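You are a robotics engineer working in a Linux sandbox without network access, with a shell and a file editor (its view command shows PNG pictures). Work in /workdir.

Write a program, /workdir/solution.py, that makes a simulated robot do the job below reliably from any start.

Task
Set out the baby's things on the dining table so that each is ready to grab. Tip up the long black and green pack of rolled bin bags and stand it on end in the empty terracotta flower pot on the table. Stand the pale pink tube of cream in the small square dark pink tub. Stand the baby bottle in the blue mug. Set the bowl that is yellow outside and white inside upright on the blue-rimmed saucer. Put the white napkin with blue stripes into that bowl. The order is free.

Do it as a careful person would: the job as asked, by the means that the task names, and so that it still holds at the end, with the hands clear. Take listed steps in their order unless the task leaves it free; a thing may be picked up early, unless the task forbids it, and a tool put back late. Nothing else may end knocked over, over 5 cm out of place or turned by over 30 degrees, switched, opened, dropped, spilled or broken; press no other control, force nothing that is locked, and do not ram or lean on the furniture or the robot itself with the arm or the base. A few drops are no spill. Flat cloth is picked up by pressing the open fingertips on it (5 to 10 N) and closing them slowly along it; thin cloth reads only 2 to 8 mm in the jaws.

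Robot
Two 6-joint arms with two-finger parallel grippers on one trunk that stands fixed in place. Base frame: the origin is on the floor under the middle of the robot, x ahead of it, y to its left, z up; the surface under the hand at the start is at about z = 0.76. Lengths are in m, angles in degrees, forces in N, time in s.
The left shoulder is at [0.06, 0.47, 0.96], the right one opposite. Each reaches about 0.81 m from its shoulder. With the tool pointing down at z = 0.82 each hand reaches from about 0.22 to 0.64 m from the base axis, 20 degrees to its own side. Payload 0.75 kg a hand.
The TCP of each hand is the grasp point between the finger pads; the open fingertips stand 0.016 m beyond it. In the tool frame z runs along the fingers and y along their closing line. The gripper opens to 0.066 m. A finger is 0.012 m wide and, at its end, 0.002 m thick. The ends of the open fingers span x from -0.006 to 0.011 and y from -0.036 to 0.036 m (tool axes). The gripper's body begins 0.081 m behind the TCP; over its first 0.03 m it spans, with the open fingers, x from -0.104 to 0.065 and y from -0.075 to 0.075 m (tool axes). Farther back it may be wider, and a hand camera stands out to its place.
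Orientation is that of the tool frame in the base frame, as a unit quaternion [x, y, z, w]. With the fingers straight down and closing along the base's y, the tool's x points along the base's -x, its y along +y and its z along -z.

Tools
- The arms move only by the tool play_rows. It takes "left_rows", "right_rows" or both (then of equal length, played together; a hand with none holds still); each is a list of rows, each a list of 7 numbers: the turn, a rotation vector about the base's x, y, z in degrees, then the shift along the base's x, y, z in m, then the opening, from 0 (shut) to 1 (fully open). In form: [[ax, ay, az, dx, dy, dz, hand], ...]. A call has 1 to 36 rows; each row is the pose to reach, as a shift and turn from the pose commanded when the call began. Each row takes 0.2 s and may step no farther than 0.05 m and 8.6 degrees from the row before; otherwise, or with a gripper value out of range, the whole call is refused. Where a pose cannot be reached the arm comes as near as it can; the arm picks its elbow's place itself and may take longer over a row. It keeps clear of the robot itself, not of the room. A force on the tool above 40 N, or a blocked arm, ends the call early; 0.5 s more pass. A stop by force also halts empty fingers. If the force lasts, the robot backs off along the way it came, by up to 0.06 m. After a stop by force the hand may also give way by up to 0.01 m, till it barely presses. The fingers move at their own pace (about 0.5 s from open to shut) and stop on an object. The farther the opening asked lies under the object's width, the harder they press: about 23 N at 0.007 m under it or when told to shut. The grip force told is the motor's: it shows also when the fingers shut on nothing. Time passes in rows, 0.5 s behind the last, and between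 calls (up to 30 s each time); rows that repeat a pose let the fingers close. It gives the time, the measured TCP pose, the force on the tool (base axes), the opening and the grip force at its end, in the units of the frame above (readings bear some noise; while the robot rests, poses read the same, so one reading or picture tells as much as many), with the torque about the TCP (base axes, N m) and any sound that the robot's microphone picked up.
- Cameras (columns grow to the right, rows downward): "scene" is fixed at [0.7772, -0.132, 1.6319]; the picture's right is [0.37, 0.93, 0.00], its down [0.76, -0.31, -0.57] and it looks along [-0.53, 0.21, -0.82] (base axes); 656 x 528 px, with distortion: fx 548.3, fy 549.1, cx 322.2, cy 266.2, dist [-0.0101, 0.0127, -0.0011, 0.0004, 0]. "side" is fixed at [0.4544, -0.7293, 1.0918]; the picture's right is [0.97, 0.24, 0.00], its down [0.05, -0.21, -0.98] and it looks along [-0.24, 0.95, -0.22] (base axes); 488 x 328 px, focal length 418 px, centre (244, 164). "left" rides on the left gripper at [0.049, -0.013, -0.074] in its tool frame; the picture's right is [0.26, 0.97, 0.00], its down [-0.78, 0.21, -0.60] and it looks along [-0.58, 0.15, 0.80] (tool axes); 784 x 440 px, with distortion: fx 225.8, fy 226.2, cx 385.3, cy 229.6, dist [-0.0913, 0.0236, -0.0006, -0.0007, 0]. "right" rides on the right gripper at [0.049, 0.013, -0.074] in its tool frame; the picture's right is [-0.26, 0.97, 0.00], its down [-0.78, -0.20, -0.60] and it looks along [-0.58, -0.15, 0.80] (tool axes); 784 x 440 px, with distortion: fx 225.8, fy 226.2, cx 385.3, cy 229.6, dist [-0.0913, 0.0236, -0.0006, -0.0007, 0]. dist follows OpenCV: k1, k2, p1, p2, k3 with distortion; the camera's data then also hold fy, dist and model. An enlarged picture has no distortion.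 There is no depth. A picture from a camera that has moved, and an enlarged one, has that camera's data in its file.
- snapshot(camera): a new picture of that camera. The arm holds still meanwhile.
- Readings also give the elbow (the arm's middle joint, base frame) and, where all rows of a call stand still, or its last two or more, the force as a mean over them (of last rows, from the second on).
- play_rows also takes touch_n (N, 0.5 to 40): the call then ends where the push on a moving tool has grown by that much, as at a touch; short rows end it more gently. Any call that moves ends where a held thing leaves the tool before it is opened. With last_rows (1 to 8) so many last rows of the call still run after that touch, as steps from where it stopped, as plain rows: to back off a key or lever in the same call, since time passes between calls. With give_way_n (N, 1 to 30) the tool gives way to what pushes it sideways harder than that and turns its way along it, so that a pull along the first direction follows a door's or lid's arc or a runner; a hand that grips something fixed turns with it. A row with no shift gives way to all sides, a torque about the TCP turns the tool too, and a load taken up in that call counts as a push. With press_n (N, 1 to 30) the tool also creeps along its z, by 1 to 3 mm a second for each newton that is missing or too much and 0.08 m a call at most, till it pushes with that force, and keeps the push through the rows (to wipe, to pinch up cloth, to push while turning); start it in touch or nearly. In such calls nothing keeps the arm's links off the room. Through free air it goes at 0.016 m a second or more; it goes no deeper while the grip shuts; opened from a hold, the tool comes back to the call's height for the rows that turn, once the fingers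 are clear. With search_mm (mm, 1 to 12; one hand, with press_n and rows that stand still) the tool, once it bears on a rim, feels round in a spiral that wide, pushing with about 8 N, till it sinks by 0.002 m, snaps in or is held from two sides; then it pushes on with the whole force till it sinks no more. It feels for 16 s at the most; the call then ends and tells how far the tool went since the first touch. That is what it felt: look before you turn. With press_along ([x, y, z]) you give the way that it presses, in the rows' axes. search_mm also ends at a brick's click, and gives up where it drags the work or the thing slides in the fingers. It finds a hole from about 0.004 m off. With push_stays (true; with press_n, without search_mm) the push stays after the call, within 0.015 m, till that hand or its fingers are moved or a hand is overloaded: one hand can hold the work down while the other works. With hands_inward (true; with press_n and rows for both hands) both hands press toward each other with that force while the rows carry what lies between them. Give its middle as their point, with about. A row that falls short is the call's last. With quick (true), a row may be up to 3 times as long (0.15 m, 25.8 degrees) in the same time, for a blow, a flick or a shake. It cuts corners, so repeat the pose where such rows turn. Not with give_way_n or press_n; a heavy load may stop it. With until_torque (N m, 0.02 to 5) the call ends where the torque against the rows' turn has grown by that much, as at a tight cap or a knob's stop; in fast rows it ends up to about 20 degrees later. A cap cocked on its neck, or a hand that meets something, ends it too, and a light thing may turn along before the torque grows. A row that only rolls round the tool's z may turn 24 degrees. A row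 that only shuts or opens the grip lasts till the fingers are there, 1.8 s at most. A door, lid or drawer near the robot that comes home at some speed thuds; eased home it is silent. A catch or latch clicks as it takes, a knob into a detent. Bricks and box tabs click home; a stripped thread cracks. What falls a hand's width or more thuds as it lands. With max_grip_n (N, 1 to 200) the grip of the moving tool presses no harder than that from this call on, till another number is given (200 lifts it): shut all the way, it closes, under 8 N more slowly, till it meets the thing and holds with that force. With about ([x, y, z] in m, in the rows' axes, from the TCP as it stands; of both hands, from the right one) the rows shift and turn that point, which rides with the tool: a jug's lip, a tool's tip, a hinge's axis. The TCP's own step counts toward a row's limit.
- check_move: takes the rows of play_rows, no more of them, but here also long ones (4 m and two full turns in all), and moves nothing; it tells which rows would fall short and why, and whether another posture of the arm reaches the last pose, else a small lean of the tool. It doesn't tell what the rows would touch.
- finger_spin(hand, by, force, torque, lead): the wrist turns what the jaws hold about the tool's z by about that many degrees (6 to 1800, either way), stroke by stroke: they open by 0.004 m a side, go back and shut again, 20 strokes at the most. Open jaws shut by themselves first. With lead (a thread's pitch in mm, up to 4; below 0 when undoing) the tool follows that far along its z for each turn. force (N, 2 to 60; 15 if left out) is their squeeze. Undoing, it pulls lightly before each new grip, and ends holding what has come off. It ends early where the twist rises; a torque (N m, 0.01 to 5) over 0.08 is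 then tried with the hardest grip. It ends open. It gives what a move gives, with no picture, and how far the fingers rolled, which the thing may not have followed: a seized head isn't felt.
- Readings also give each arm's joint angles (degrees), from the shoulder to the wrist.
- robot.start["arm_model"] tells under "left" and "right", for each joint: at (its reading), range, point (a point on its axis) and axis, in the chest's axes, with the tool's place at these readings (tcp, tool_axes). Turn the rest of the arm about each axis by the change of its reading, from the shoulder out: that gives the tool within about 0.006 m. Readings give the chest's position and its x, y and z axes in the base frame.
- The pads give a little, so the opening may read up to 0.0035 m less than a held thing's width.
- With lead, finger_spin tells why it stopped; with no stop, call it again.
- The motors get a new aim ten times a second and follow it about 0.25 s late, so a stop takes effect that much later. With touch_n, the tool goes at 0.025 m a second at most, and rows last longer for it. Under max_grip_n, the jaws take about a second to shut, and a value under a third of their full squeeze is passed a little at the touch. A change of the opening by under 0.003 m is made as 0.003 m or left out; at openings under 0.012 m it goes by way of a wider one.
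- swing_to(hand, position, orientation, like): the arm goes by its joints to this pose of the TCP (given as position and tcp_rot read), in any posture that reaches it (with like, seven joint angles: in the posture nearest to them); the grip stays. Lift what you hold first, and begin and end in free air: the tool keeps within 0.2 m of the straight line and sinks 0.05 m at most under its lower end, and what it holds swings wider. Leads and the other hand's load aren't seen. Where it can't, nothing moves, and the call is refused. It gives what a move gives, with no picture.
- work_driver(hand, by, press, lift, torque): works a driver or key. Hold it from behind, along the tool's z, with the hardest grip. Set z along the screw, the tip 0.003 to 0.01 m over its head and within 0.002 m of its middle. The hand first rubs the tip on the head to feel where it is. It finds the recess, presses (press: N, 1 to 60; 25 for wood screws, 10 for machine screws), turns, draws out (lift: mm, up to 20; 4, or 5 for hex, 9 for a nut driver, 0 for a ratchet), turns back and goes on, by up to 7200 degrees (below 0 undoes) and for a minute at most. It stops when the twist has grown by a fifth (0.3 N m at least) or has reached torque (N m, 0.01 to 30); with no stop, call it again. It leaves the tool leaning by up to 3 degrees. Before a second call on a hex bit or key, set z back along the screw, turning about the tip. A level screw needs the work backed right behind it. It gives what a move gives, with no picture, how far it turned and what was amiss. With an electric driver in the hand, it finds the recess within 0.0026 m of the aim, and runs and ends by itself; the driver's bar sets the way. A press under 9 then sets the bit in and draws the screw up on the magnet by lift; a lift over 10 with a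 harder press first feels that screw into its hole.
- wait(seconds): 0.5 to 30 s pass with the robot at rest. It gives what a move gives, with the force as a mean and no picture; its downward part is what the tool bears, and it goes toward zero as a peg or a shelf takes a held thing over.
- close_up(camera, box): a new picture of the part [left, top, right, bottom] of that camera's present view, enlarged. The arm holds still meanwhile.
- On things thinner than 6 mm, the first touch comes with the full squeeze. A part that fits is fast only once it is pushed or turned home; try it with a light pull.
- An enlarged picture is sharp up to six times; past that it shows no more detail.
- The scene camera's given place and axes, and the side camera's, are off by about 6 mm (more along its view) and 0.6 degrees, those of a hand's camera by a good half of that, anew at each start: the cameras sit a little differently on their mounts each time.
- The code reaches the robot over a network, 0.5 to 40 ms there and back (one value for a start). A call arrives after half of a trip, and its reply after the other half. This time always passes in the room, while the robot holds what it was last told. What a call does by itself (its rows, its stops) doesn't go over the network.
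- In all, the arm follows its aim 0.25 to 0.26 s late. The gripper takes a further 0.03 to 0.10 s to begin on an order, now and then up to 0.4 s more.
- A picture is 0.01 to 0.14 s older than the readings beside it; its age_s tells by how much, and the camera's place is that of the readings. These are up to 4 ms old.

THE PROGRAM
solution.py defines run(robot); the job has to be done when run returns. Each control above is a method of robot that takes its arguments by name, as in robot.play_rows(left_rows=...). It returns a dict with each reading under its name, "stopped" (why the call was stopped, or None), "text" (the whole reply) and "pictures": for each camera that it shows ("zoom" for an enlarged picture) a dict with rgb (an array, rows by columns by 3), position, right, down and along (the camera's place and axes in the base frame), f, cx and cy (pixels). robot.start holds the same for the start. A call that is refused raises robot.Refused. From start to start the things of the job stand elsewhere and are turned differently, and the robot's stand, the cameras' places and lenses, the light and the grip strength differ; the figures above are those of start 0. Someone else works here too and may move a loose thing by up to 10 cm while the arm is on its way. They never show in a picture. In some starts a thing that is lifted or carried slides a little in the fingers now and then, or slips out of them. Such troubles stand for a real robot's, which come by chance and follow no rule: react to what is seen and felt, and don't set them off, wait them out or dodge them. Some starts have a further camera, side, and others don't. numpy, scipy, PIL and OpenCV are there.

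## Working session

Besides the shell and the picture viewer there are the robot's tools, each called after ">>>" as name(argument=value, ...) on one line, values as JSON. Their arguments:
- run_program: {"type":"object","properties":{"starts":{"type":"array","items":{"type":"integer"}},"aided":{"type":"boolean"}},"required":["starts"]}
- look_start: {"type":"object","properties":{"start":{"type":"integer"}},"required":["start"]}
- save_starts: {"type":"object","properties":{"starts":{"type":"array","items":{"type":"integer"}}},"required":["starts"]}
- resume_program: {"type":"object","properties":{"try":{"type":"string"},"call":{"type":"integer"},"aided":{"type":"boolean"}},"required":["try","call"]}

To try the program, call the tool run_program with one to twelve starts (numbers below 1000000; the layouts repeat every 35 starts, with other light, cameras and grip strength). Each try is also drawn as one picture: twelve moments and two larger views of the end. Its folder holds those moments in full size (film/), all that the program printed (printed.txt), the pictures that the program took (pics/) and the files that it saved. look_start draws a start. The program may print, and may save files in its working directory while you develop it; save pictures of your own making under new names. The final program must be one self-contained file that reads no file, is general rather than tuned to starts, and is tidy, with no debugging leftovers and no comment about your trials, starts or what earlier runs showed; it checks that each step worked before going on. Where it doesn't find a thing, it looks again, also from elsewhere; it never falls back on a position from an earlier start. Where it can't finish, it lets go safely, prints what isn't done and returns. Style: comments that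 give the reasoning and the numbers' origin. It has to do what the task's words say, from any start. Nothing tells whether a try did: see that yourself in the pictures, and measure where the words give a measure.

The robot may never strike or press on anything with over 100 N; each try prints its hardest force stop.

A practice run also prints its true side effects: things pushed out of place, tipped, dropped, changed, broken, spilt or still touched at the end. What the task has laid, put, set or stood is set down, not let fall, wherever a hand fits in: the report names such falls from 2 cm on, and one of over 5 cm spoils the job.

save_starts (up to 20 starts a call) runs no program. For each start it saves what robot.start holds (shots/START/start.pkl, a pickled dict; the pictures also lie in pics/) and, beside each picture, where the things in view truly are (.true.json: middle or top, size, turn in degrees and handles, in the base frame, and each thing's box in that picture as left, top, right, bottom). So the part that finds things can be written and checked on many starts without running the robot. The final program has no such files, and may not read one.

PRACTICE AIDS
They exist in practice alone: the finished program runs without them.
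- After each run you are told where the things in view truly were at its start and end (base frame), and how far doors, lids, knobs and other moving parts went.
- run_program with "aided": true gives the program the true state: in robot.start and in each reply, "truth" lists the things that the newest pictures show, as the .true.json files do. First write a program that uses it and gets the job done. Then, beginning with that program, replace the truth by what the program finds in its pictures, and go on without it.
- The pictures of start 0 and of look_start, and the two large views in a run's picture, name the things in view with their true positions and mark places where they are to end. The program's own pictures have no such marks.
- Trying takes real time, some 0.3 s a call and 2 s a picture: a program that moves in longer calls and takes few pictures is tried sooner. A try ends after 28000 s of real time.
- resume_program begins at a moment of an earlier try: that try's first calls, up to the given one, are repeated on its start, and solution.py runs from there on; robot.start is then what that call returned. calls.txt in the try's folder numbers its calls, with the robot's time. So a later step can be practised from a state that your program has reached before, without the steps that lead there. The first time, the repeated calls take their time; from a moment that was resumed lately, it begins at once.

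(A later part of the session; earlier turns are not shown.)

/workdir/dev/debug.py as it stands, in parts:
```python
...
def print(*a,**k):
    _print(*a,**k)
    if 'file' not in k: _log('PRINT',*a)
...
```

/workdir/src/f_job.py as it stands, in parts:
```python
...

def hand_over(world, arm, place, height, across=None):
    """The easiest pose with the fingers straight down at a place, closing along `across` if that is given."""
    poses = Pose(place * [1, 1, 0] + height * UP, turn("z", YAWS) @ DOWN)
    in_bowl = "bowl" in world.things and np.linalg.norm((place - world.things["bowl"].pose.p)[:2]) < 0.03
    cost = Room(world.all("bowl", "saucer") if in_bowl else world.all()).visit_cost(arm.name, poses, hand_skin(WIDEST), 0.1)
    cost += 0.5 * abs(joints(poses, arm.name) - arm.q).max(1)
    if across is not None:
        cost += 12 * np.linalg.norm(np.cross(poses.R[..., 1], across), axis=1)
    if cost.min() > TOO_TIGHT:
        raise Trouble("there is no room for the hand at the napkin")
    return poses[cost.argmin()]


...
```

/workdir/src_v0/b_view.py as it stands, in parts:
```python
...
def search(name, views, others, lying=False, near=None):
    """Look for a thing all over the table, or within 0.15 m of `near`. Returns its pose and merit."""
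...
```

>>> run_program(starts=[71,54,78,39], aided=true)

```text
start 71: the program ran to its end; ended at 281 s after 225 calls; force stops 0; side effects: none; picture: runs/015_start71/film.png
truly, at the start (base frame, m): roll of bin bags middle [0.229, 0.16, 0.786], turned -90.0 degrees; flower pot top [0.341, 0.191, 0.767], turned -94.0 degrees; hand cream tube middle [0.23, 0.024, 0.815], turned 100.0 degrees; pink caddy top [0.342, 0.036, 0.764], turned -15.0 degrees; baby bottle middle [0.272, -0.13, 0.842], turned 141.0 degrees; tea mug top [0.37, -0.1, 0.765], turned -90.0 degrees; breakfast bowl middle [0.527, 0.008, 0.793], turned 138.0 degrees; saucer middle [0.261, 0.387, 0.769], turned -5.0 degrees; napkin middle [0.431, 0.421, 0.762], its own corners [[0.347, 0.47, 0.76], [0.347, 0.47, 0.761], [0.346, 0.469, 0.761], [0.347, 0.47, 0.761]], 28% lying open; tea mug middle [0.37, -0.114, 0.805], turned -90.0 degrees; sponge caddy middle [0.342, 0.036, 0.792], turned -15.0 degrees; flower pot middle [0.341, 0.191, 0.814], turned -94.0 degrees; tissue middle [0.375, 0.545, 0.837], its own corners [[0.286, 0.588, 0.828], [0.296, 0.481, 0.837], [0.465, 0.503, 0.828], [0.455, 0.608, 0.836]], 84% lying open; pompom toy middle [0.584, 0.441, 0.79]; tissue box middle [0.375, 0.545, 0.794], turned -90.0 degrees; charm magnet middle [0.42, 0.694, 1.017], turned 0.0 degrees
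truly, at the end (base frame, m): roll of bin bags middle [0.346, 0.177, 0.855], turned -71.0 degrees; flower pot top [0.341, 0.191, 0.767], turned -93.0 degrees; hand cream tube middle [0.341, 0.037, 0.819], turned 103.0 degrees; pink caddy top [0.342, 0.036, 0.764], turned -15.0 degrees; baby bottle middle [0.369, -0.101, 0.854], turned 120.0 degrees; tea mug top [0.37, -0.1, 0.765], turned -90.0 degrees; breakfast bowl middle [0.263, 0.385, 0.8], turned 41.0 degrees; saucer middle [0.261, 0.387, 0.769], turned -5.0 degrees; napkin middle [0.271, 0.381, 0.792], its own corners [[0.297, 0.411, 0.79], [0.276, 0.414, 0.779], [0.285, 0.437, 0.82], [0.287, 0.436, 0.821]], 13% lying open; flower pot middle [0.341, 0.191, 0.814], turned -93.0 degrees; charm magnet middle [0.22, 0.694, 1.023], turned 0.0 degrees; tissue middle [0.375, 0.545, 0.837], its own corners [[0.286, 0.588, 0.828], [0.296, 0.481, 0.837], [0.465, 0.503, 0.828], [0.455, 0.608, 0.836]], 84% lying open; charm magnet middle [0.275, 0.694, 1.042], turned 0.0 degrees; tissue box middle [0.375, 0.545, 0.794], turned -90.0 degrees; tea mug middle [0.37, -0.114, 0.805], turned -90.0 degrees; charm magnet middle [0.34, 0.694, 1.023], turned 0.0 degrees
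All five things are set out.

start 54: the program ran to its end; ended at 368 s after 250 calls; force stops 0; side effects: none; picture: runs/015_start54/film.png
truly, at the start (base frame, m): roll of bin bags middle [0.223, 0.094, 0.786], turned 87.0 degrees; flower pot top [0.376, 0.171, 0.767], turned -94.0 degrees; hand cream tube middle [0.304, -0.045, 0.815], turned 4.0 degrees; pink caddy top [0.359, 0.032, 0.764], turned -111.0 degrees; baby bottle middle [0.231, -0.136, 0.842], turned -30.0 degrees; tea mug top [0.422, -0.112, 0.765], turned 10.0 degrees; breakfast bowl middle [0.538, 0.138, 0.793], turned -107.0 degrees; saucer middle [0.257, 0.349, 0.769], turned 176.0 degrees; napkin middle [0.431, 0.421, 0.762], its own corners [[0.347, 0.47, 0.76], [0.347, 0.47, 0.761], [0.346, 0.469, 0.761], [0.347, 0.47, 0.761]], 28% lying open; tea mug middle [0.436, -0.11, 0.805], turned 10.0 degrees; sponge caddy middle [0.359, 0.032, 0.792], turned -111.0 degrees; flower pot middle [0.376, 0.171, 0.814], turned -94.0 degrees; tissue middle [0.375, 0.545, 0.837], its own corners [[0.286, 0.588, 0.828], [0.296, 0.481, 0.837], [0.465, 0.503, 0.828], [0.455, 0.608, 0.836]], 84% lying open; tissue box middle [0.375, 0.545, 0.794], turned -90.0 degrees; pompom toy middle [0.584, 0.441, 0.79]
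truly, at the end (base frame, m): roll of bin bags middle [0.383, 0.149, 0.861], turned 106.0 degrees; flower pot top [0.376, 0.171, 0.767], turned -94.0 degrees; hand cream tube middle [0.358, 0.033, 0.819], turned -89.0 degrees; pink caddy top [0.359, 0.032, 0.764], turned -111.0 degrees; baby bottle middle [0.421, -0.112, 0.854], turned -11.0 degrees; tea mug top [0.422, -0.112, 0.765], turned 10.0 degrees; breakfast bowl middle [0.26, 0.349, 0.8], turned 162.0 degrees; saucer middle [0.257, 0.349, 0.769], turned 176.0 degrees; napkin middle [0.266, 0.345, 0.79], its own corners [[0.3, 0.379, 0.798], [0.297, 0.383, 0.797], [0.291, 0.36, 0.789], [0.28, 0.394, 0.797]], 11% lying open; flower pot middle [0.376, 0.171, 0.814], turned -94.0 degrees; charm magnet middle [0.22, 0.694, 1.023], turned 0.0 degrees; tissue middle [0.375, 0.545, 0.837], its own corners [[0.286, 0.588, 0.828], [0.296, 0.481, 0.837], [0.465, 0.503, 0.828], [0.455, 0.608, 0.836]], 84% lying open; charm magnet middle [0.275, 0.694, 1.042], turned 0.0 degrees; tissue box middle [0.375, 0.545, 0.794], turned -90.0 degrees; charm magnet middle [0.34, 0.694, 1.023], turned 0.0 degrees; tea mug middle [0.436, -0.11, 0.805], turned 10.0 degrees
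All five things are set out.

start 78: the program ran to its end; ended at 299 s after 280 calls; force stops 0; side effects: none; picture: runs/015_start78/film.png
truly, at the start (base frame, m): roll of bin bags middle [0.245, 0.161, 0.786], turned 86.0 degrees; flower pot top [0.489, 0.208, 0.767], turned 147.0 degrees; hand cream tube middle [0.266, -0.001, 0.815], turned 158.0 degrees; pink caddy top [0.366, 0.028, 0.764], turned 174.0 degrees; baby bottle middle [0.257, -0.167, 0.842], turned 3.0 degrees; tea mug top [0.398, -0.13, 0.765], turned -82.0 degrees; breakfast bowl middle [0.542, 0.012, 0.793], turned 111.0 degrees; saucer middle [0.27, 0.35, 0.769], turned -90.0 degrees; napkin middle [0.431, 0.421, 0.762], its own corners [[0.347, 0.47, 0.76], [0.347, 0.47, 0.761], [0.346, 0.469, 0.761], [0.347, 0.47, 0.761]], 28% lying open; sponge caddy middle [0.366, 0.028, 0.792], turned 174.0 degrees; tea mug middle [0.4, -0.144, 0.805], turned -82.0 degrees; flower pot middle [0.489, 0.208, 0.814], turned 147.0 degrees
truly, at the end (base frame, m): roll of bin bags middle [0.503, 0.224, 0.861], turned 50.0 degrees; flower pot top [0.488, 0.207, 0.767], turned 148.0 degrees; hand cream tube middle [0.365, 0.03, 0.819], turned 173.0 degrees; pink caddy top [0.366, 0.028, 0.764], turned 174.0 degrees; baby bottle middle [0.399, -0.13, 0.854], turned -26.0 degrees; tea mug top [0.398, -0.13, 0.765], turned -82.0 degrees; breakfast bowl middle [0.274, 0.347, 0.8], turned -100.0 degrees; saucer middle [0.27, 0.35, 0.769], turned -90.0 degrees; napkin middle [0.272, 0.346, 0.791], its own corners [[0.3, 0.331, 0.778], [0.279, 0.355, 0.777], [0.259, 0.389, 0.793], [0.29, 0.388, 0.792]], 13% lying open; tissue middle [0.375, 0.545, 0.837], its own corners [[0.286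, 0.588, 0.828], [0.296, 0.481, 0.837], [0.465, 0.503, 0.828], [0.455, 0.608, 0.836]], 84% lying open; tea mug middle [0.4, -0.144, 0.805], turned -82.0 degrees; tissue box middle [0.375, 0.545, 0.794], turned -90.0 degrees; charm magnet middle [0.34, 0.694, 1.023], turned 0.0 degrees; flower pot middle [0.488, 0.207, 0.814], turned 148.0 degrees; sponge caddy middle [0.366, 0.028, 0.792], turned 174.0 degrees
Trying again: the pack would not line up with the pot
All five things are set out.

start 39: the program ran to its end; ended at 526 s after 373 calls; force stops 0; side effects: none; picture: runs/015_start39/film.png
truly, at the start (base frame, m): roll of bin bags middle [0.235, 0.157, 0.786], turned 83.0 degrees; flower pot top [0.359, 0.153, 0.767], turned -4.0 degrees; hand cream tube middle [0.244, -0.031, 0.815], turned 154.0 degrees; pink caddy top [0.351, 0.026, 0.764], turned 78.0 degrees; baby bottle middle [0.232, -0.119, 0.842], turned -29.0 degrees; tea mug top [0.374, -0.118, 0.765], turned 79.0 degrees; breakfast bowl middle [0.527, 0.147, 0.793], turned -22.0 degrees; saucer middle [0.263, 0.365, 0.769], turned -80.0 degrees; napkin middle [0.431, 0.421, 0.762], its own corners [[0.347, 0.47, 0.76], [0.347, 0.47, 0.761], [0.346, 0.469, 0.761], [0.347, 0.47, 0.761]], 28% lying open; tea mug middle [0.377, -0.104, 0.805], turned 79.0 degrees; sponge caddy middle [0.351, 0.026, 0.792], turned 78.0 degrees; flower pot middle [0.359, 0.153, 0.814], turned -4.0 degrees; tissue middle [0.375, 0.545, 0.837], its own corners [[0.286, 0.588, 0.828], [0.296, 0.481, 0.837], [0.465, 0.503, 0.828], [0.455, 0.608, 0.836]], 84% lying open; tissue box middle [0.375, 0.545, 0.794], turned -90.0 degrees; pompom toy middle [0.584, 0.441, 0.79]; charm magnet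 middle [0.42, 0.694, 1.017], turned 0.0 degrees
truly, at the end (base frame, m): roll of bin bags middle [0.373, 0.17, 0.86], turned 61.0 degrees; flower pot top [0.359, 0.153, 0.767], turned -4.0 degrees; hand cream tube middle [0.352, 0.026, 0.819], turned 157.0 degrees; baby bottle middle [0.374, -0.119, 0.854], turned -57.0 degrees; tea mug top [0.374, -0.118, 0.765], turned 78.0 degrees; breakfast bowl middle [0.264, 0.366, 0.8], turned -141.0 degrees; saucer middle [0.263, 0.365, 0.769], turned -80.0 degrees; napkin middle [0.27, 0.36, 0.792], its own corners [[0.293, 0.402, 0.795], [0.288, 0.408, 0.797], [0.301, 0.368, 0.789], [0.278, 0.423, 0.829]], 12% lying open; flower pot middle [0.359, 0.153, 0.814], turned -4.0 degrees; tissue middle [0.375, 0.545, 0.837], its own corners [[0.286, 0.588, 0.828], [0.296, 0.481, 0.837], [0.465, 0.503, 0.828], [0.455, 0.608, 0.836]], 84% lying open; charm magnet middle [0.22, 0.694, 1.023], turned 0.0 degrees; charm magnet middle [0.275, 0.694, 1.042], turned 0.0 degrees; tissue box middle [0.375, 0.545, 0.794], turned -90.0 degrees; tea mug middle [0.377, -0.104, 0.805], turned 78.0 degrees; charm magnet middle [0.34, 0.694, 1.023], turned 0.0 degrees; tea towel middle [0.238, 0.756, 1.124], its own corners [[0.139, 0.693, 1.121], [0.146, 0.693, 1.123], [0.144, 0.695, 1.123], [0.143, 0.706, 1.126]], 27% lying open
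Trouble: stopped in row 6 (left hand): the held thing left the tool; the commanded pose is now the measured one
Trouble: the fingers did not close on the pack
Trouble: the hand did not get to the pack
Trouble: the fingers did not close on the pack
Trouble: the fingers did not close on the pack
Not done: pack
```

```bash
cd /workdir; for s in 71 54 78 39; do tail -1 runs/015_start$s/log.txt; done; cat > dev/L.py <<'E'
#!/usr/bin/env python3
"""condensed log: L.py run [t0 t1] [-m]"""
import sys,re
a=[x for x in sys.argv[1:] if not x.startswith('-')]; t0,t1=(float(a[1]),float(a[2])) if len(a)>2 else (0,1e9)
for l in open(f'/workdir/runs/{a[0]}/log.txt'):
    l=l.rstrip()
    try: t=float(l.split()[0])
    except: print(l); continue
    if not t0<=t<=t1: continue
    if '  move' in l and '-m' not in sys.argv: continue
    if '-s' in sys.argv and (' look ' in l or ' width' in l or 'kept' in l or 'hand_over' in l): continue
    l=re.sub(r'np.float64|array','',l); l=re.sub(r'\s+',' ',l); l=re.sub(r'\[ ','[',l); l=re.sub(r'shift \[[^\]]*\]','',l)
    if '-a' not in sys.argv:
        parts=l.split(' | ')
        if ' look ' in l: l=re.sub(r'hand by \[[^\]]*\]','',parts[0])+' '.join(' | '+re.sub(r' sup.*','',p) for p in parts[1:] if any(k in p.split()[0] for k in sys.argv[1:] +[x[2:] for x in sys.argv if x.startswith('--')]) or abs(max(map(float,re.findall(r'-?[\d.]+',re.search(r'\[(.*?)\]',p)[1])),key=abs))>5)+' '+' '.join(re.findall(r'sup \w+ [\d./]+',l) if '-u' in sys.argv else [])
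    print(l[:260])
E
chmod +x dev/L.py; dev/L.py 015_start39 -s
```

```text
279.9 #225 END real 1306 s {'play_rows': (104, 1073), 'snapshotscene': (40, 66), 'snapshotside': (40, 40), 'snapshotleft': (32, 50), 'snapshotright': (9, 13)}
367.4 #250 END real 1750 s {'play_rows': (117, 1442), 'snapshotscene': (44, 83), 'snapshotside': (44, 48), 'snapshotleft': (25, 47), 'snapshotright': (20, 34)}
298.2 #280 END real 1432 s {'play_rows': (120, 1143), 'snapshotscene': (53, 88), 'snapshotside': (53, 51), 'snapshotleft': (44, 71), 'snapshotright': (10, 17)}
523.4 #373 END real 2191 s {'play_rows': (165, 1675), 'snapshotscene': (69, 152), 'snapshotside': (69, 68), 'snapshotleft': (56, 92), 'snapshotright': (14, 23)}
 7.7 #7 survey pot 0.84 tub 0.85 tissue box 0.63 mug 0.71 tube 0.76 bottle 0.80 saucer 0.77 bowl 0.77 pack 0.51
 7.7 #7 PLAN tube left cost 5.9 (([-0., 0., -100.]), ([0., 0., 92.]), ([0., 0., -100.]), (0.066))
 22.4 #16 seek pack 0.34 2.1s ->0.40 by [5.2 -2. -0.8] tilt 90
 22.4 #16 PLAN tube left cost 6.0 (([-0., 0., -100.]), ([0., 0., 92.]), ([0., 0., -100.]), (0.066))
 55.3 #50 PLAN bottle right cost 3.1 (([-0.1, -0. , -100. ]), ([0., 0., 124.]), ([0., 0., -100.]), (0.066))
 98.8 #88 PLAN pack left cost 42.2 (([-0.6, -62. , -78.5]), ([0., 0., 143.]), ([-49.2, 8.7, -86.6]), (0.066))
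146.0 #113 PLAN pack left cost 9.3 (([1.5, -25.1, -96.8]), ([0., 0., 143.]), ([-70.7, 0. , -70.7]), (0.066))
170.3 #136 route cost 63.2
195.2 #158 PLAN bowl left cost 2.3 (([-5. , -26.8, -96.2]), ([10.6, 60.1, 56. ]), ([-4.8, -27.1, -96.1]), (0.036))
205.2 #163 seek pack 0.29 2.3s ->0.56 by [-150.3 251.7 -75.9] tilt 89
205.2 #163 PLAN bowl left cost 2.4 (([-5.1, -26.7, -96.2]), ([10.6, 60.1, 56. ]), ([-4.8, -27.1, -96.1]), (0.036))
222.3 #183 route cost 65.1
226.1 #184 REPLY t: 226.1 | left_position: [0.542, 0.2059, 0.93] | left_tcp_rot: [0.122, 0.986, -0.109, 0.006] | left_wrist_force: [-0.1, 0.0, -0.1] | left_moment: [0.08, -0.05, 0.02] | left_gripper_width: 0.0 | left_grasp_force: 25.5 | left_joint angles: [24.
226.1 #184 PRINT Trouble: stopped in row 6 (left hand): the held thing left the tool; the commanded pose is now the measured one
238.4 #192 seek bowl found [532.4 203.2 792.7]
238.4 #195 PLAN pack left cost 157.6 (([-29.9, 41.8, -85.8]), ([0., 0., 143.]), ([-49.8, 4.4, -86.6]), (0.066))
274.2 #211 PRINT Trouble: the fingers did not close on the pack
284.0 #221 PLAN bowl left cost 2.6 (([17.7, -21.1, -96.1]), ([-39.2, 46.7, 56. ]), ([17.7, -21.1, -96.1]), (0.036))
306.9 #242 route cost 62.6
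329.0 #259 PLAN pack left cost 366.5 (([-0.4, 0.8, -100. ]), ([0., 0., 143.]), ([-70.7, 0. , -70.7]), (0.066))
354.8 #274 PRINT Trouble: the hand did not get to the pack
365.6 #285 seek pack 0.05 1.9s ->0.35 by [-10.7 -173.9 2.7] tilt 89
365.6 #285 PLAN pack left cost 31.9 (([-9.4, -14.9, -98.4]), ([0., 0., 133.]), ([-49.2, 8.7, -86.6]), (0.066))
399.1 #300 PRINT Trouble: the fingers did not close on the pack
408.6 #310 PLAN pack left cost 31.8 (([-9.3, -15. , -98.4]), ([0., 0., 133.]), ([-49.2, 8.7, -86.6]), (0.066))
439.7 #324 PRINT Trouble: the fingers did not close on the pack
471.0 #346 press [432.7 412.7 777.7] w 65.9 [-7.8, 2.0, 12.2]
476.5 #347 press [436.6 412.6 777.6] w 1.8 [-2.6, 0.2, 13.2]
480.8 #349 press [440.1 412.5 778.7] w 65.2 [-3.1, 1.8, 15.0]
489.9 #350 press [439. 411.8 777.9] w 2.5 [-2.5, -0.9, 14.5]
514.0 #365 BOWL share 0.268 out 0.0 cm2 [0. 0. 0.] table 0 [[0.312, 0.338, 0.82], [0.278, 0.423, 0.829], [0.217, 0.386, 0.798], [0.245, 0.322, 0.795]]
523.4 #373 PRINT Not done: pack
523.4 #373 END real 2191 s {'play_rows': (165, 1675), 'snapshotscene': (69, 152), 'snapshotside': (69, 68), 'snapshotleft': (56, 92), 'snapshotright': (14, 23)}
```

View /workdir/runs/015_start39/film.png

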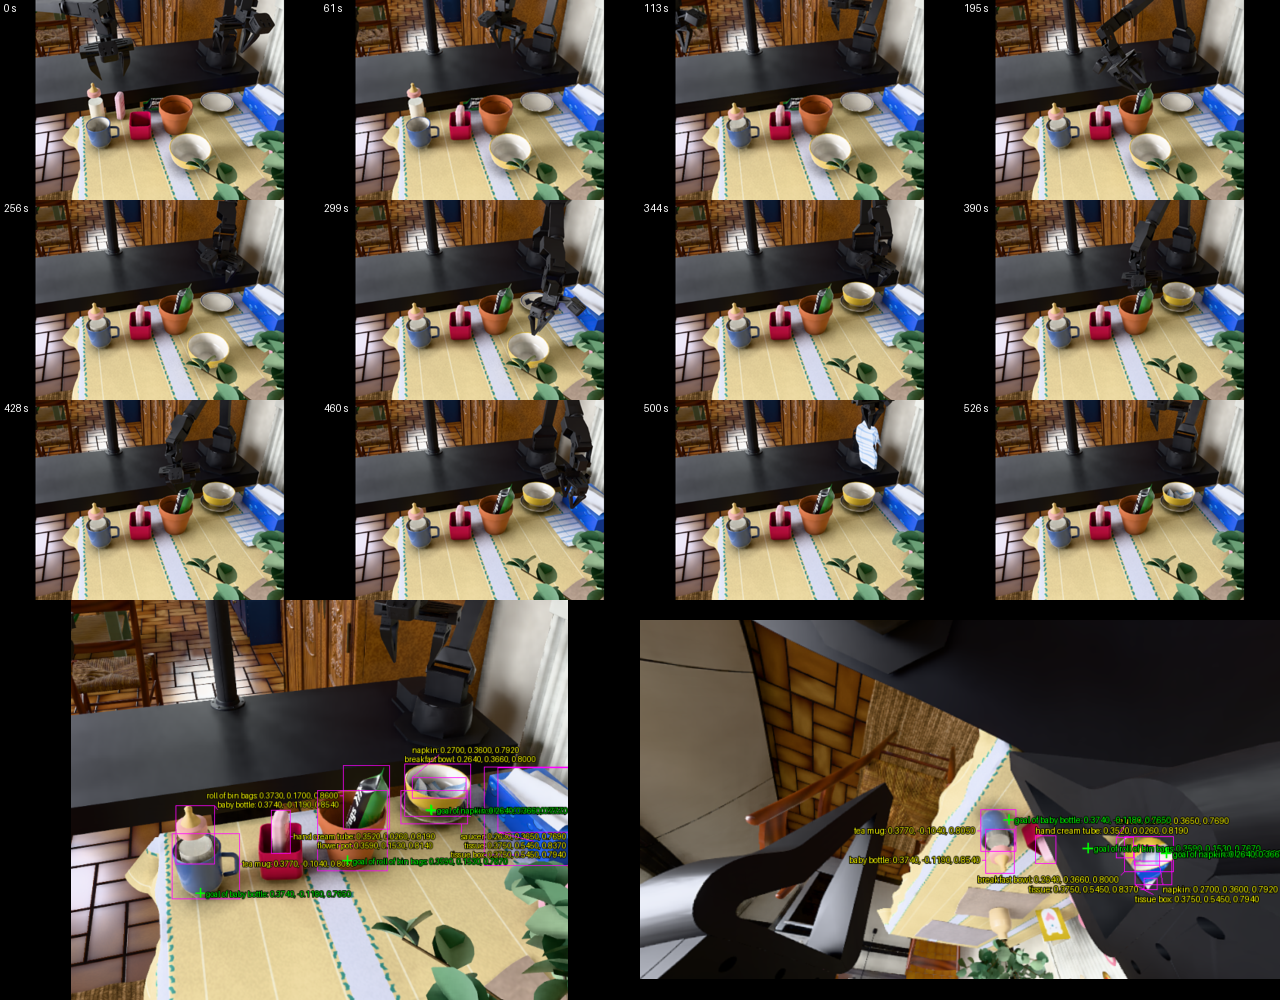

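```bash
cd /workdir && dev/L.py 015_start39 0 240 --pack -u | cut -c1-250
```

```text
 7.7 #7 survey pot 0.84 tub 0.85 tissue box 0.63 mug 0.71 tube 0.76 bottle 0.80 saucer 0.77 bowl 0.77 pack 0.51
 7.7 #7 PLAN tube left cost 5.9 (([-0., 0., -100.]), ([0., 0., 92.]), ([0., 0., -100.]), (0.066))
 18.0 #12 seek pack 0.34 2.1s kept
 18.0 #12 look 1 left  [-7.5 -3.8 3.2]  
 22.4 #16 seek pack 0.34 2.1s ->0.40 by [5.2 -2. -0.8] tilt 90
 22.4 #16 look 2 left  [-0.3 0.4 0.1]  | pack err [10.5 -4.7 -1.3] tilt 90/2 z 0.786 
 22.4 #16 PLAN tube left cost 6.0 (([-0., 0., -100.]), ([0., 0., 92.]), ([0., 0., -100.]), (0.066))
 27.9 #20 look 3 left  [0.4 0.1 0.4]  | pack err [10.4 -4.6 -1.2] tilt 90/2 z 0.786 
 30.0 #24 look 4 left  [-0.4 -0.1 -0.1]  | pack err [10.6 -4.5 -1.2] tilt 90/2 z 0.786 
 32.2 #28 look 5 left  [-0.3 -0. 0.2]  | pack err [10.8 -4.5 -1.2] tilt 90/2 z 0.786 
 37.2 #30 width 0 -> 44.6 force 9.4 hand moved [0.5 1.4 -2.2]
 39.0 #34 look 6 left  [-0. -0.1 0.2]  | pack err [11.1 -4.2 -1.1] tilt 90/2 z 0.786 sup tube 0.81/43
 43.8 #38 look 7 left  [-0.5 0.3 -2.4]  | pack err [11.1 -4.4 -1.4] tilt 90/2 z 0.786 sup tube 0.80/49
 47.5 #43 look 8 left  [-0.4 -0.1 0.4]  | pack err [11.1 -4.1 -1.6] tilt 90/2 z 0.786 sup tube 0.84/30
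 53.2 #46 width 66 -> 65.9 force 0.0 hand moved [0.9 -0.8 -2.4]
 55.3 #50 look 9 left  [-0. 0.3 -0.4]  | pack err [11.2 -4.6 -1.8] tilt 90/2 z 0.786 sup tube 0.85/41
 55.3 #50 PLAN bottle right cost 3.1 (([-0.1, -0. , -100. ]), ([0., 0., 124.]), ([0., 0., -100.]), (0.066))
 69.4 #57 look 10 right  [1.2 -1.8 -6.3]  | tissue box err [-3.2 0. 8.5] tilt 0/0 z 0.794  | pack err [11.2 -4.9 -1.7] tilt 90/2 z 0.786 sup tube 0.93/43
 71.5 #61 look 11 right  [-0.2 0.2 -0.5]  | tissue box err [-3.2 0. 8.4] tilt 0/0 z 0.794  | pack err [11.2 -4.9 -1.8] tilt 90/2 z 0.786 sup tube 0.91/43
 73.6 #65 look 12 right  [0.1 0.6 -0.6]  | tissue box err [-3.2 0. 8.4] tilt 0/0 z 0.794  | pack err [11. -4.9 -1.8] tilt 90/2 z 0.786 sup tube 0.93/35
 80.4 #69 width 0 -> 46.4 force 19.0 hand moved [0.2 0.4 1. ]
 82.1 #73 look 13 right  [0.2 0. 0.7]  | tissue box err [-3.1 0. 8.4] tilt 0/0 z 0.794  | pack err [10.9 -5.1 -2. ] tilt 90/2 z 0.786 sup tube 0.92/34 sup bottle 0.88/89
 87.6 #77 look 14 right  [2.5 -5.4 -1.9]  | tissue box err [-3.8 0. 8.4] tilt 0/0 z 0.794  | pack err [10.5 -5.3 -1.9] tilt 90/2 z 0.786 sup tube 0.94/26 sup bottle 0.82/99
 90.4 #81 look 15 right  [-0. 0.6 -0.5]  | tissue box err [-3.7 0.1 8.4] tilt 0/0 z 0.794  | pack err [10.4 -5.5 -1.9] tilt 90/2 z 0.786 sup tube 0.94/26 sup bottle 0.89/70
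 96.7 #84 width 66 -> 65.9 force 0.0 hand moved [-0.3 0.2 -2.8]
 98.8 #88 look 16 right  [-0.6 -0. 0.3]  | tissue box err [-4.6 0. 8.4] tilt 0/0 z 0.794  | pack err [9.9 -5.7 -1.8] tilt 90/2 z 0.786 sup tube 0.95/35 sup bottle 0.89/90
 98.8 #88 PLAN pack left cost 42.2 (([-0.6, -62. , -78.5]), ([0., 0., 143.]), ([-49.2, 8.7, -86.6]), (0.066))
121.4 #95 seek pack 0.49 2.2s kept
121.4 #95 look 17 left  [-0.1 -1.9 -3.8]  | tissue box err [-4.2 0. 8.4] tilt 0/0 z 0.794 sup tube 0.93/26 sup bottle 0.84/55
125.9 #99 seek pack 0.51 2.2s kept
125.9 #99 look 18 left  [-0.5 -1.6 2.1]  | tissue box err [-3.6 0. 8.4] tilt 0/0 z 0.794 sup tube 0.92/26 sup bottle 0.83/69
130.4 #103 seek pack 0.55 2.2s kept
130.4 #103 look 19 left  [-0.9 -0.3 0.5]  | tissue box err [-3.9 0. 8.4] tilt 0/0 z 0.794 sup tube 0.90/30 sup bottle 0.85/74
138.2 #106 width 0 -> 50.0 force 13.7 hand moved [1.2 0.1 -0.4]
143.7 #109 width 60 -> 60.1 force 0.1 hand moved [0.6 -0.3 0.1]
146.0 #113 look 20 left  [-1. 1.8 -1.1]  | tissue box err [-3.3 0. 8.4] tilt 0/0 z 0.794 sup tube 0.86/31 sup bottle 0.86/78
146.0 #113 PLAN pack left cost 9.3 (([1.5, -25.1, -96.8]), ([0., 0., 143.]), ([-70.7, 0. , -70.7]), (0.066))
151.6 #117 look 21 left  [4.3 2.7 1.5]  | tissue box err [-3.2 0. 8.4] tilt 0/0 z 0.794 sup tube 0.80/35 sup bottle 0.84/81
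153.8 #121 look 22 left  [-0.7 -0.7 0.4]  | tissue box err [-3.3 0. 8.4] tilt 0/0 z 0.794 sup tube 0.86/33 sup bottle 0.87/81
156.1 #125 look 23 left  [-0.6 -0.9 0.3]  | tissue box err [-3.4 0. 8.4] tilt 0/0 z 0.794 sup tube 0.87/30 sup bottle 0.85/81
163.7 #129 width 0 -> 47.9 force 9.3 hand moved [-0.9 0. -0.1]
170.3 #133 width 0 -> 46.4 force 32.2 hand moved [-0.4 2.4 -0.7]
170.3 #136 seek pack 0.44 0.4s kept
170.3 #136 look 24 left  [4.1 1.6 1.9]  | tissue box err [-3.7 0. 8.4] tilt 0/0 z 0.794  | pack* err [1.1 -7.3 1.5] tilt 31/64 z 0.848 sup tube 0.91/26 sup bottle 0.88/55 sup pack 0.53/47
170.3 #136 route cost 63.2
178.0 #141 seek pack 0.47 0.4s kept
178.0 #141 look 25 left  [-0. -0.9 2.5]  | tissue box err [-3.1 0. 8.4] tilt 0/0 z 0.794  | pack* err [-1.1 -0.2 -0.1] tilt 5/84 z 0.983 sup tube 0.87/42 sup bottle 0.87/55 sup pack 0.54/73
181.5 #146 seek pack 0.47 0.4s kept
181.5 #146 look 26 left  [-0.4 -0.3 -0.5]  | tissue box err [-3.2 0. 8.4] tilt 0/0 z 0.794  | pack* err [-2.7 -0.5 -0.7] tilt 10/79 z 0.974 sup tube 0.87/42 sup bottle 0.87/55 sup pack 0.53/73
185.6 #151 seek pack 0.46 0.4s kept
185.6 #151 look 27 left  [-0.2 0.2 0.2]  | tissue box err [-3.2 0. 8.4] tilt 0/0 z 0.794  | pack* err [-1.3 -0.2 -1.6] tilt 9/80 z 0.950 sup tube 0.88/42 sup bottle 0.87/55 sup pack 0.53/68
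193.1 #154 width 66 -> 65.9 force 0.1 hand moved [-1.3 -0.2 -1.4]
195.2 #158 look 28 left  [0.2 0.4 -0.4]  | pack* err [-0.2 -1.8 2. ] tilt 12/80 z 0.861 sup tube 0.88/42 sup bottle 0.88/55 sup pack 0.67/79
195.2 #158 PLAN bowl left cost 2.3 (([-5. , -26.8, -96.2]), ([10.6, 60.1, 56. ]), ([-4.8, -27.1, -96.1]), (0.036))
205.2 #163 seek pack 0.29 2.3s ->0.56 by [-150.3 251.7 -75.9] tilt 89
205.2 #163 look 29 left  [-1.5 1.1 -5.8]  | pack err [-149.4 249.2 -75. ] tilt 89/80 z 0.861 sup tube 0.92/26 sup bottle 0.85/55
205.2 #163 PLAN bowl left cost 2.4 (([-5.1, -26.7, -96.2]), ([10.6, 60.1, 56. ]), ([-4.8, -27.1, -96.1]), (0.036))
210.5 #167 look 30 left  [0.3 0.1 -0. ]  | pack err [-148.4 247.9 -75.3] tilt 89/80 z 0.861 sup tube 0.91/26 sup bottle 0.85/55
212.5 #171 look 31 left  [-0. -0.5 0.2]  | pack err [-148.3 248. -75.4] tilt 89/80 z 0.861 sup tube 0.90/26 sup bottle 0.86/55
214.6 #175 look 32 left  [-0.1 -1.1 0.3]  | pack err [-148.7 248.5 -75.4] tilt 89/80 z 0.861 sup tube 0.91/26 sup bottle 0.85/55
220.6 #179 width 0 -> 3.2 force 33.2 hand moved [-1.3 1.5 -2.4]
222.3 #183 look 33 left  [1. 0.2 0.7]  | pack err [-148.8 248.5 -75.4] tilt 89/80 z 0.861 sup tube 0.90/26 sup bottle 0.88/55 sup bowl 0.97/55
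222.3 #183 route cost 65.1
226.1 #184 REPLY t: 226.1 | left_position: [0.542, 0.2059, 0.93] | left_tcp_rot: [0.122, 0.986, -0.109, 0.006] | left_wrist_force: [-0.1, 0.0, -0.1] | left_moment: [0.08, -0.05, 0.02] | left_gripper_width: 0.0 | left_grasp_force: 25.5 | left_joint an
226.1 #184 PRINT Trouble: stopped in row 6 (left hand): the held thing left the tool; the commanded pose is now the measured one
228.0 #185 width 25 -> 24.8 force 0.1 hand moved [-0.1 -0. -0.1]
238.4 #192 seek bowl found [532.4 203.2 792.7]
238.4 #192 seek pack 0.18 2.2s kept
238.4 #192 look 34 left  [3.6 2.7 2.8]  | tissue box err [-3.3 -0.4 8.4] tilt 0/0 z 0.794  | pack err [-150. 249.1 -75.6] tilt 89/80 z 0.861 sup tube 0.86/35 sup bottle 0.85/55
238.4 #195 seek pack 0.31 1.9s kept
238.4 #195 look 35 right  [2.5 3.8 4.3]  | tissue box err [-3.5 -0.4 8.4] tilt 0/0 z 0.794  | pack err [-150.2 249.2 -75.7] tilt 89/80 z 0.861 sup tube 0.91/26 sup bottle 0.88/81
238.4 #195 PLAN pack left cost 157.6 (([-29.9, 41.8, -85.8]), ([0., 0., 143.]), ([-49.8, 4.4, -86.6]), (0.066))
```

```bash
cd /workdir && python3 -c "
import cv2,numpy as np
a=[cv2.imread('runs/015_start39/look0%d.jpg'%k) for k in (28,29)]
cv2.imwrite('/tmp/a.png',np.vstack(a))"; for s in 71 54 78; do dev/L.py 015_start$s -s | grep -v "press\|route"; done; ls runs/015_start39/pics | head -5
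```

```text
 7.9 #7 survey pot 0.85 tub 0.81 tissue box 0.59 mug 0.68 tube 0.80 bottle 0.83 saucer 0.70 bowl 0.81 pack 0.67
 7.9 #7 PLAN tube left cost 4.8 (([-0., 0., -100.]), ([0., 0., 92.]), ([0., 0., -100.]), (0.056))
 45.0 #41 PLAN bottle right cost 3.1 (([-0., -0., -100.]), ([0., 0., 124.]), ([0., 0., -100.]), (0.066))
 85.5 #79 PLAN pack left cost 36.2 (([-25.7, 13.7, -95.7]), ([0., 0., 143.]), ([-68.3, 18.3, -70.7]), (0.066))
125.8 #104 PLAN pack left cost 24.3 (([-25.5, 4.4, -96.6]), ([0., 0., 143.]), ([-68.3, 18.3, -70.7]), (0.066))
172.3 #148 PLAN bowl left cost 2.8 (([9.2, -25.6, -96.2]), ([-20.9, 57.3, 56. ]), ([9.4, -25.9, -96.1]), (0.036))
270.9 #217 BOWL share 0.266 out 0.0 cm2 [0. 0. 0.] table 0 [[0.316, 0.377, 0.812], [0.285, 0.437, 0.82], [0.216, 0.409, 0.822], [0.235, 0.339, 0.808]]
279.9 #225 seek pack 0.44 2.3s ->0.54 by [14.2 -5.8 -2.8] tilt 20
279.9 #225 PRINT All five things are set out.
279.9 #225 END real 1306 s {'play_rows': (104, 1073), 'snapshotscene': (40, 66), 'snapshotside': (40, 40), 'snapshotleft': (32, 50), 'snapshotright': (9, 13)}
 8.0 #7 seek tub 0.45 0.3s ->0.81 by [1. -4.5 0. ] tilt 0
 8.0 #7 survey pot 0.83 tub 0.80 tissue box 0.60 mug 0.58 tube 0.75 bottle 0.74 saucer 0.80 bowl 0.80 pack 0.41
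 8.0 #7 PLAN tube right cost 6.1 (([-49.9, -3.9, -86.6]), ([0., 0., 92.]), ([50. , -0. , -86.6]), (0.056))
 56.6 #45 PLAN bottle right cost 3.3 (([-0., 0., -100.]), ([0., 0., 124.]), ([0., 0., -100.]), (0.066))
 82.1 #69 seek pack 0.30 2.4s ->0.37 by [-0.9 0.9 -1.1] tilt 90
 97.4 #81 PLAN pack left cost 258.0 (([-17.3, 1.4, -98.5]), ([0., 0., 143.]), ([-69.6, -12.3, -70.7]), (0.066))
144.0 #106 PLAN pack left cost 25.9 (([-12. , 10.5, -98.7]), ([0., 0., 143.]), ([-49.8, 4.4, -86.6]), (0.066))
193.1 #131 PLAN pack left cost 10.6 (([-8.7, -0.8, -99.6]), ([0., 0., 143.]), ([-70.4, 6.2, -70.7]), (0.066))
253.5 #177 PLAN bowl left cost 2.3 (([-0.2, -27.2, -96.2]), ([0., 61., 56.]), ([0. , -27.6, -96.1]), (0.036))
358.4 #242 BOWL share 0.207 out 0.0 cm2 [0. 0. 0.] table 0 [[0.312, 0.331, 0.812], [0.28, 0.394, 0.797], [0.225, 0.38, 0.794], [0.226, 0.306, 0.812]]
367.4 #250 PRINT All five things are set out.
367.4 #250 END real 1750 s {'play_rows': (117, 1442), 'snapshotscene': (44, 83), 'snapshotside': (44, 48), 'snapshotleft': (25, 47), 'snapshotright': (20, 34)}
 8.5 #7 survey pot 0.90 tub 0.79 tissue box 0.57 mug 0.65 tube 0.69 bottle 0.66 saucer 0.85 bowl 0.82 pack 0.58
 8.5 #7 PLAN tube left cost 4.6 (([0., 0., -100.]), ([0., 0., 92.]), ([0., 0., -100.]), (0.056))
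 47.5 #43 PLAN bottle right cost 3.2 (([-0., -0., -100.]), ([0., 0., 124.]), ([0., 0., -100.]), (0.066))
 91.2 #86 PLAN pack left cost 13.4 (([-8.6, 1.6, -99.6]), ([0., 0., 143.]), ([-70.4, -6.2, -70.7]), (0.066))
104.7 #96 seek pack 0.31 1.9s ->0.57 by [-1.2 -49.3 0.9] tilt 90
104.7 #96 PLAN pack left cost 4.7 (([-0. , -0.4, -100. ]), ([0., 0., 143.]), ([-70.7, 0. , -70.7]), (0.066))
160.9 #157 PRINT Trying again: the pack would not line up with the pot
198.4 #207 PLAN bowl left cost 3.5 (([23.5, -13.6, -96.2]), ([-52.8, 30.5, 56. ]), ([23.9, -13.8, -96.1]), (0.036))
293.6 #273 BOWL share 0.224 out 0.0 cm2 [0. 0. 0.] table 0 [[0.326, 0.337, 0.802], [0.281, 0.398, 0.806], [0.227, 0.378, 0.819], [0.26, 0.294, 0.812]]
298.2 #280 PRINT All five things are set out.
298.2 #280 END real 1432 s {'play_rows': (120, 1143), 'snapshotscene': (53, 88), 'snapshotside': (53, 51), 'snapshotleft': (44, 71), 'snapshotright': (10, 17)}
000_left.json
000_left.png
000_right.json
000_right.png
000_scene.json
```

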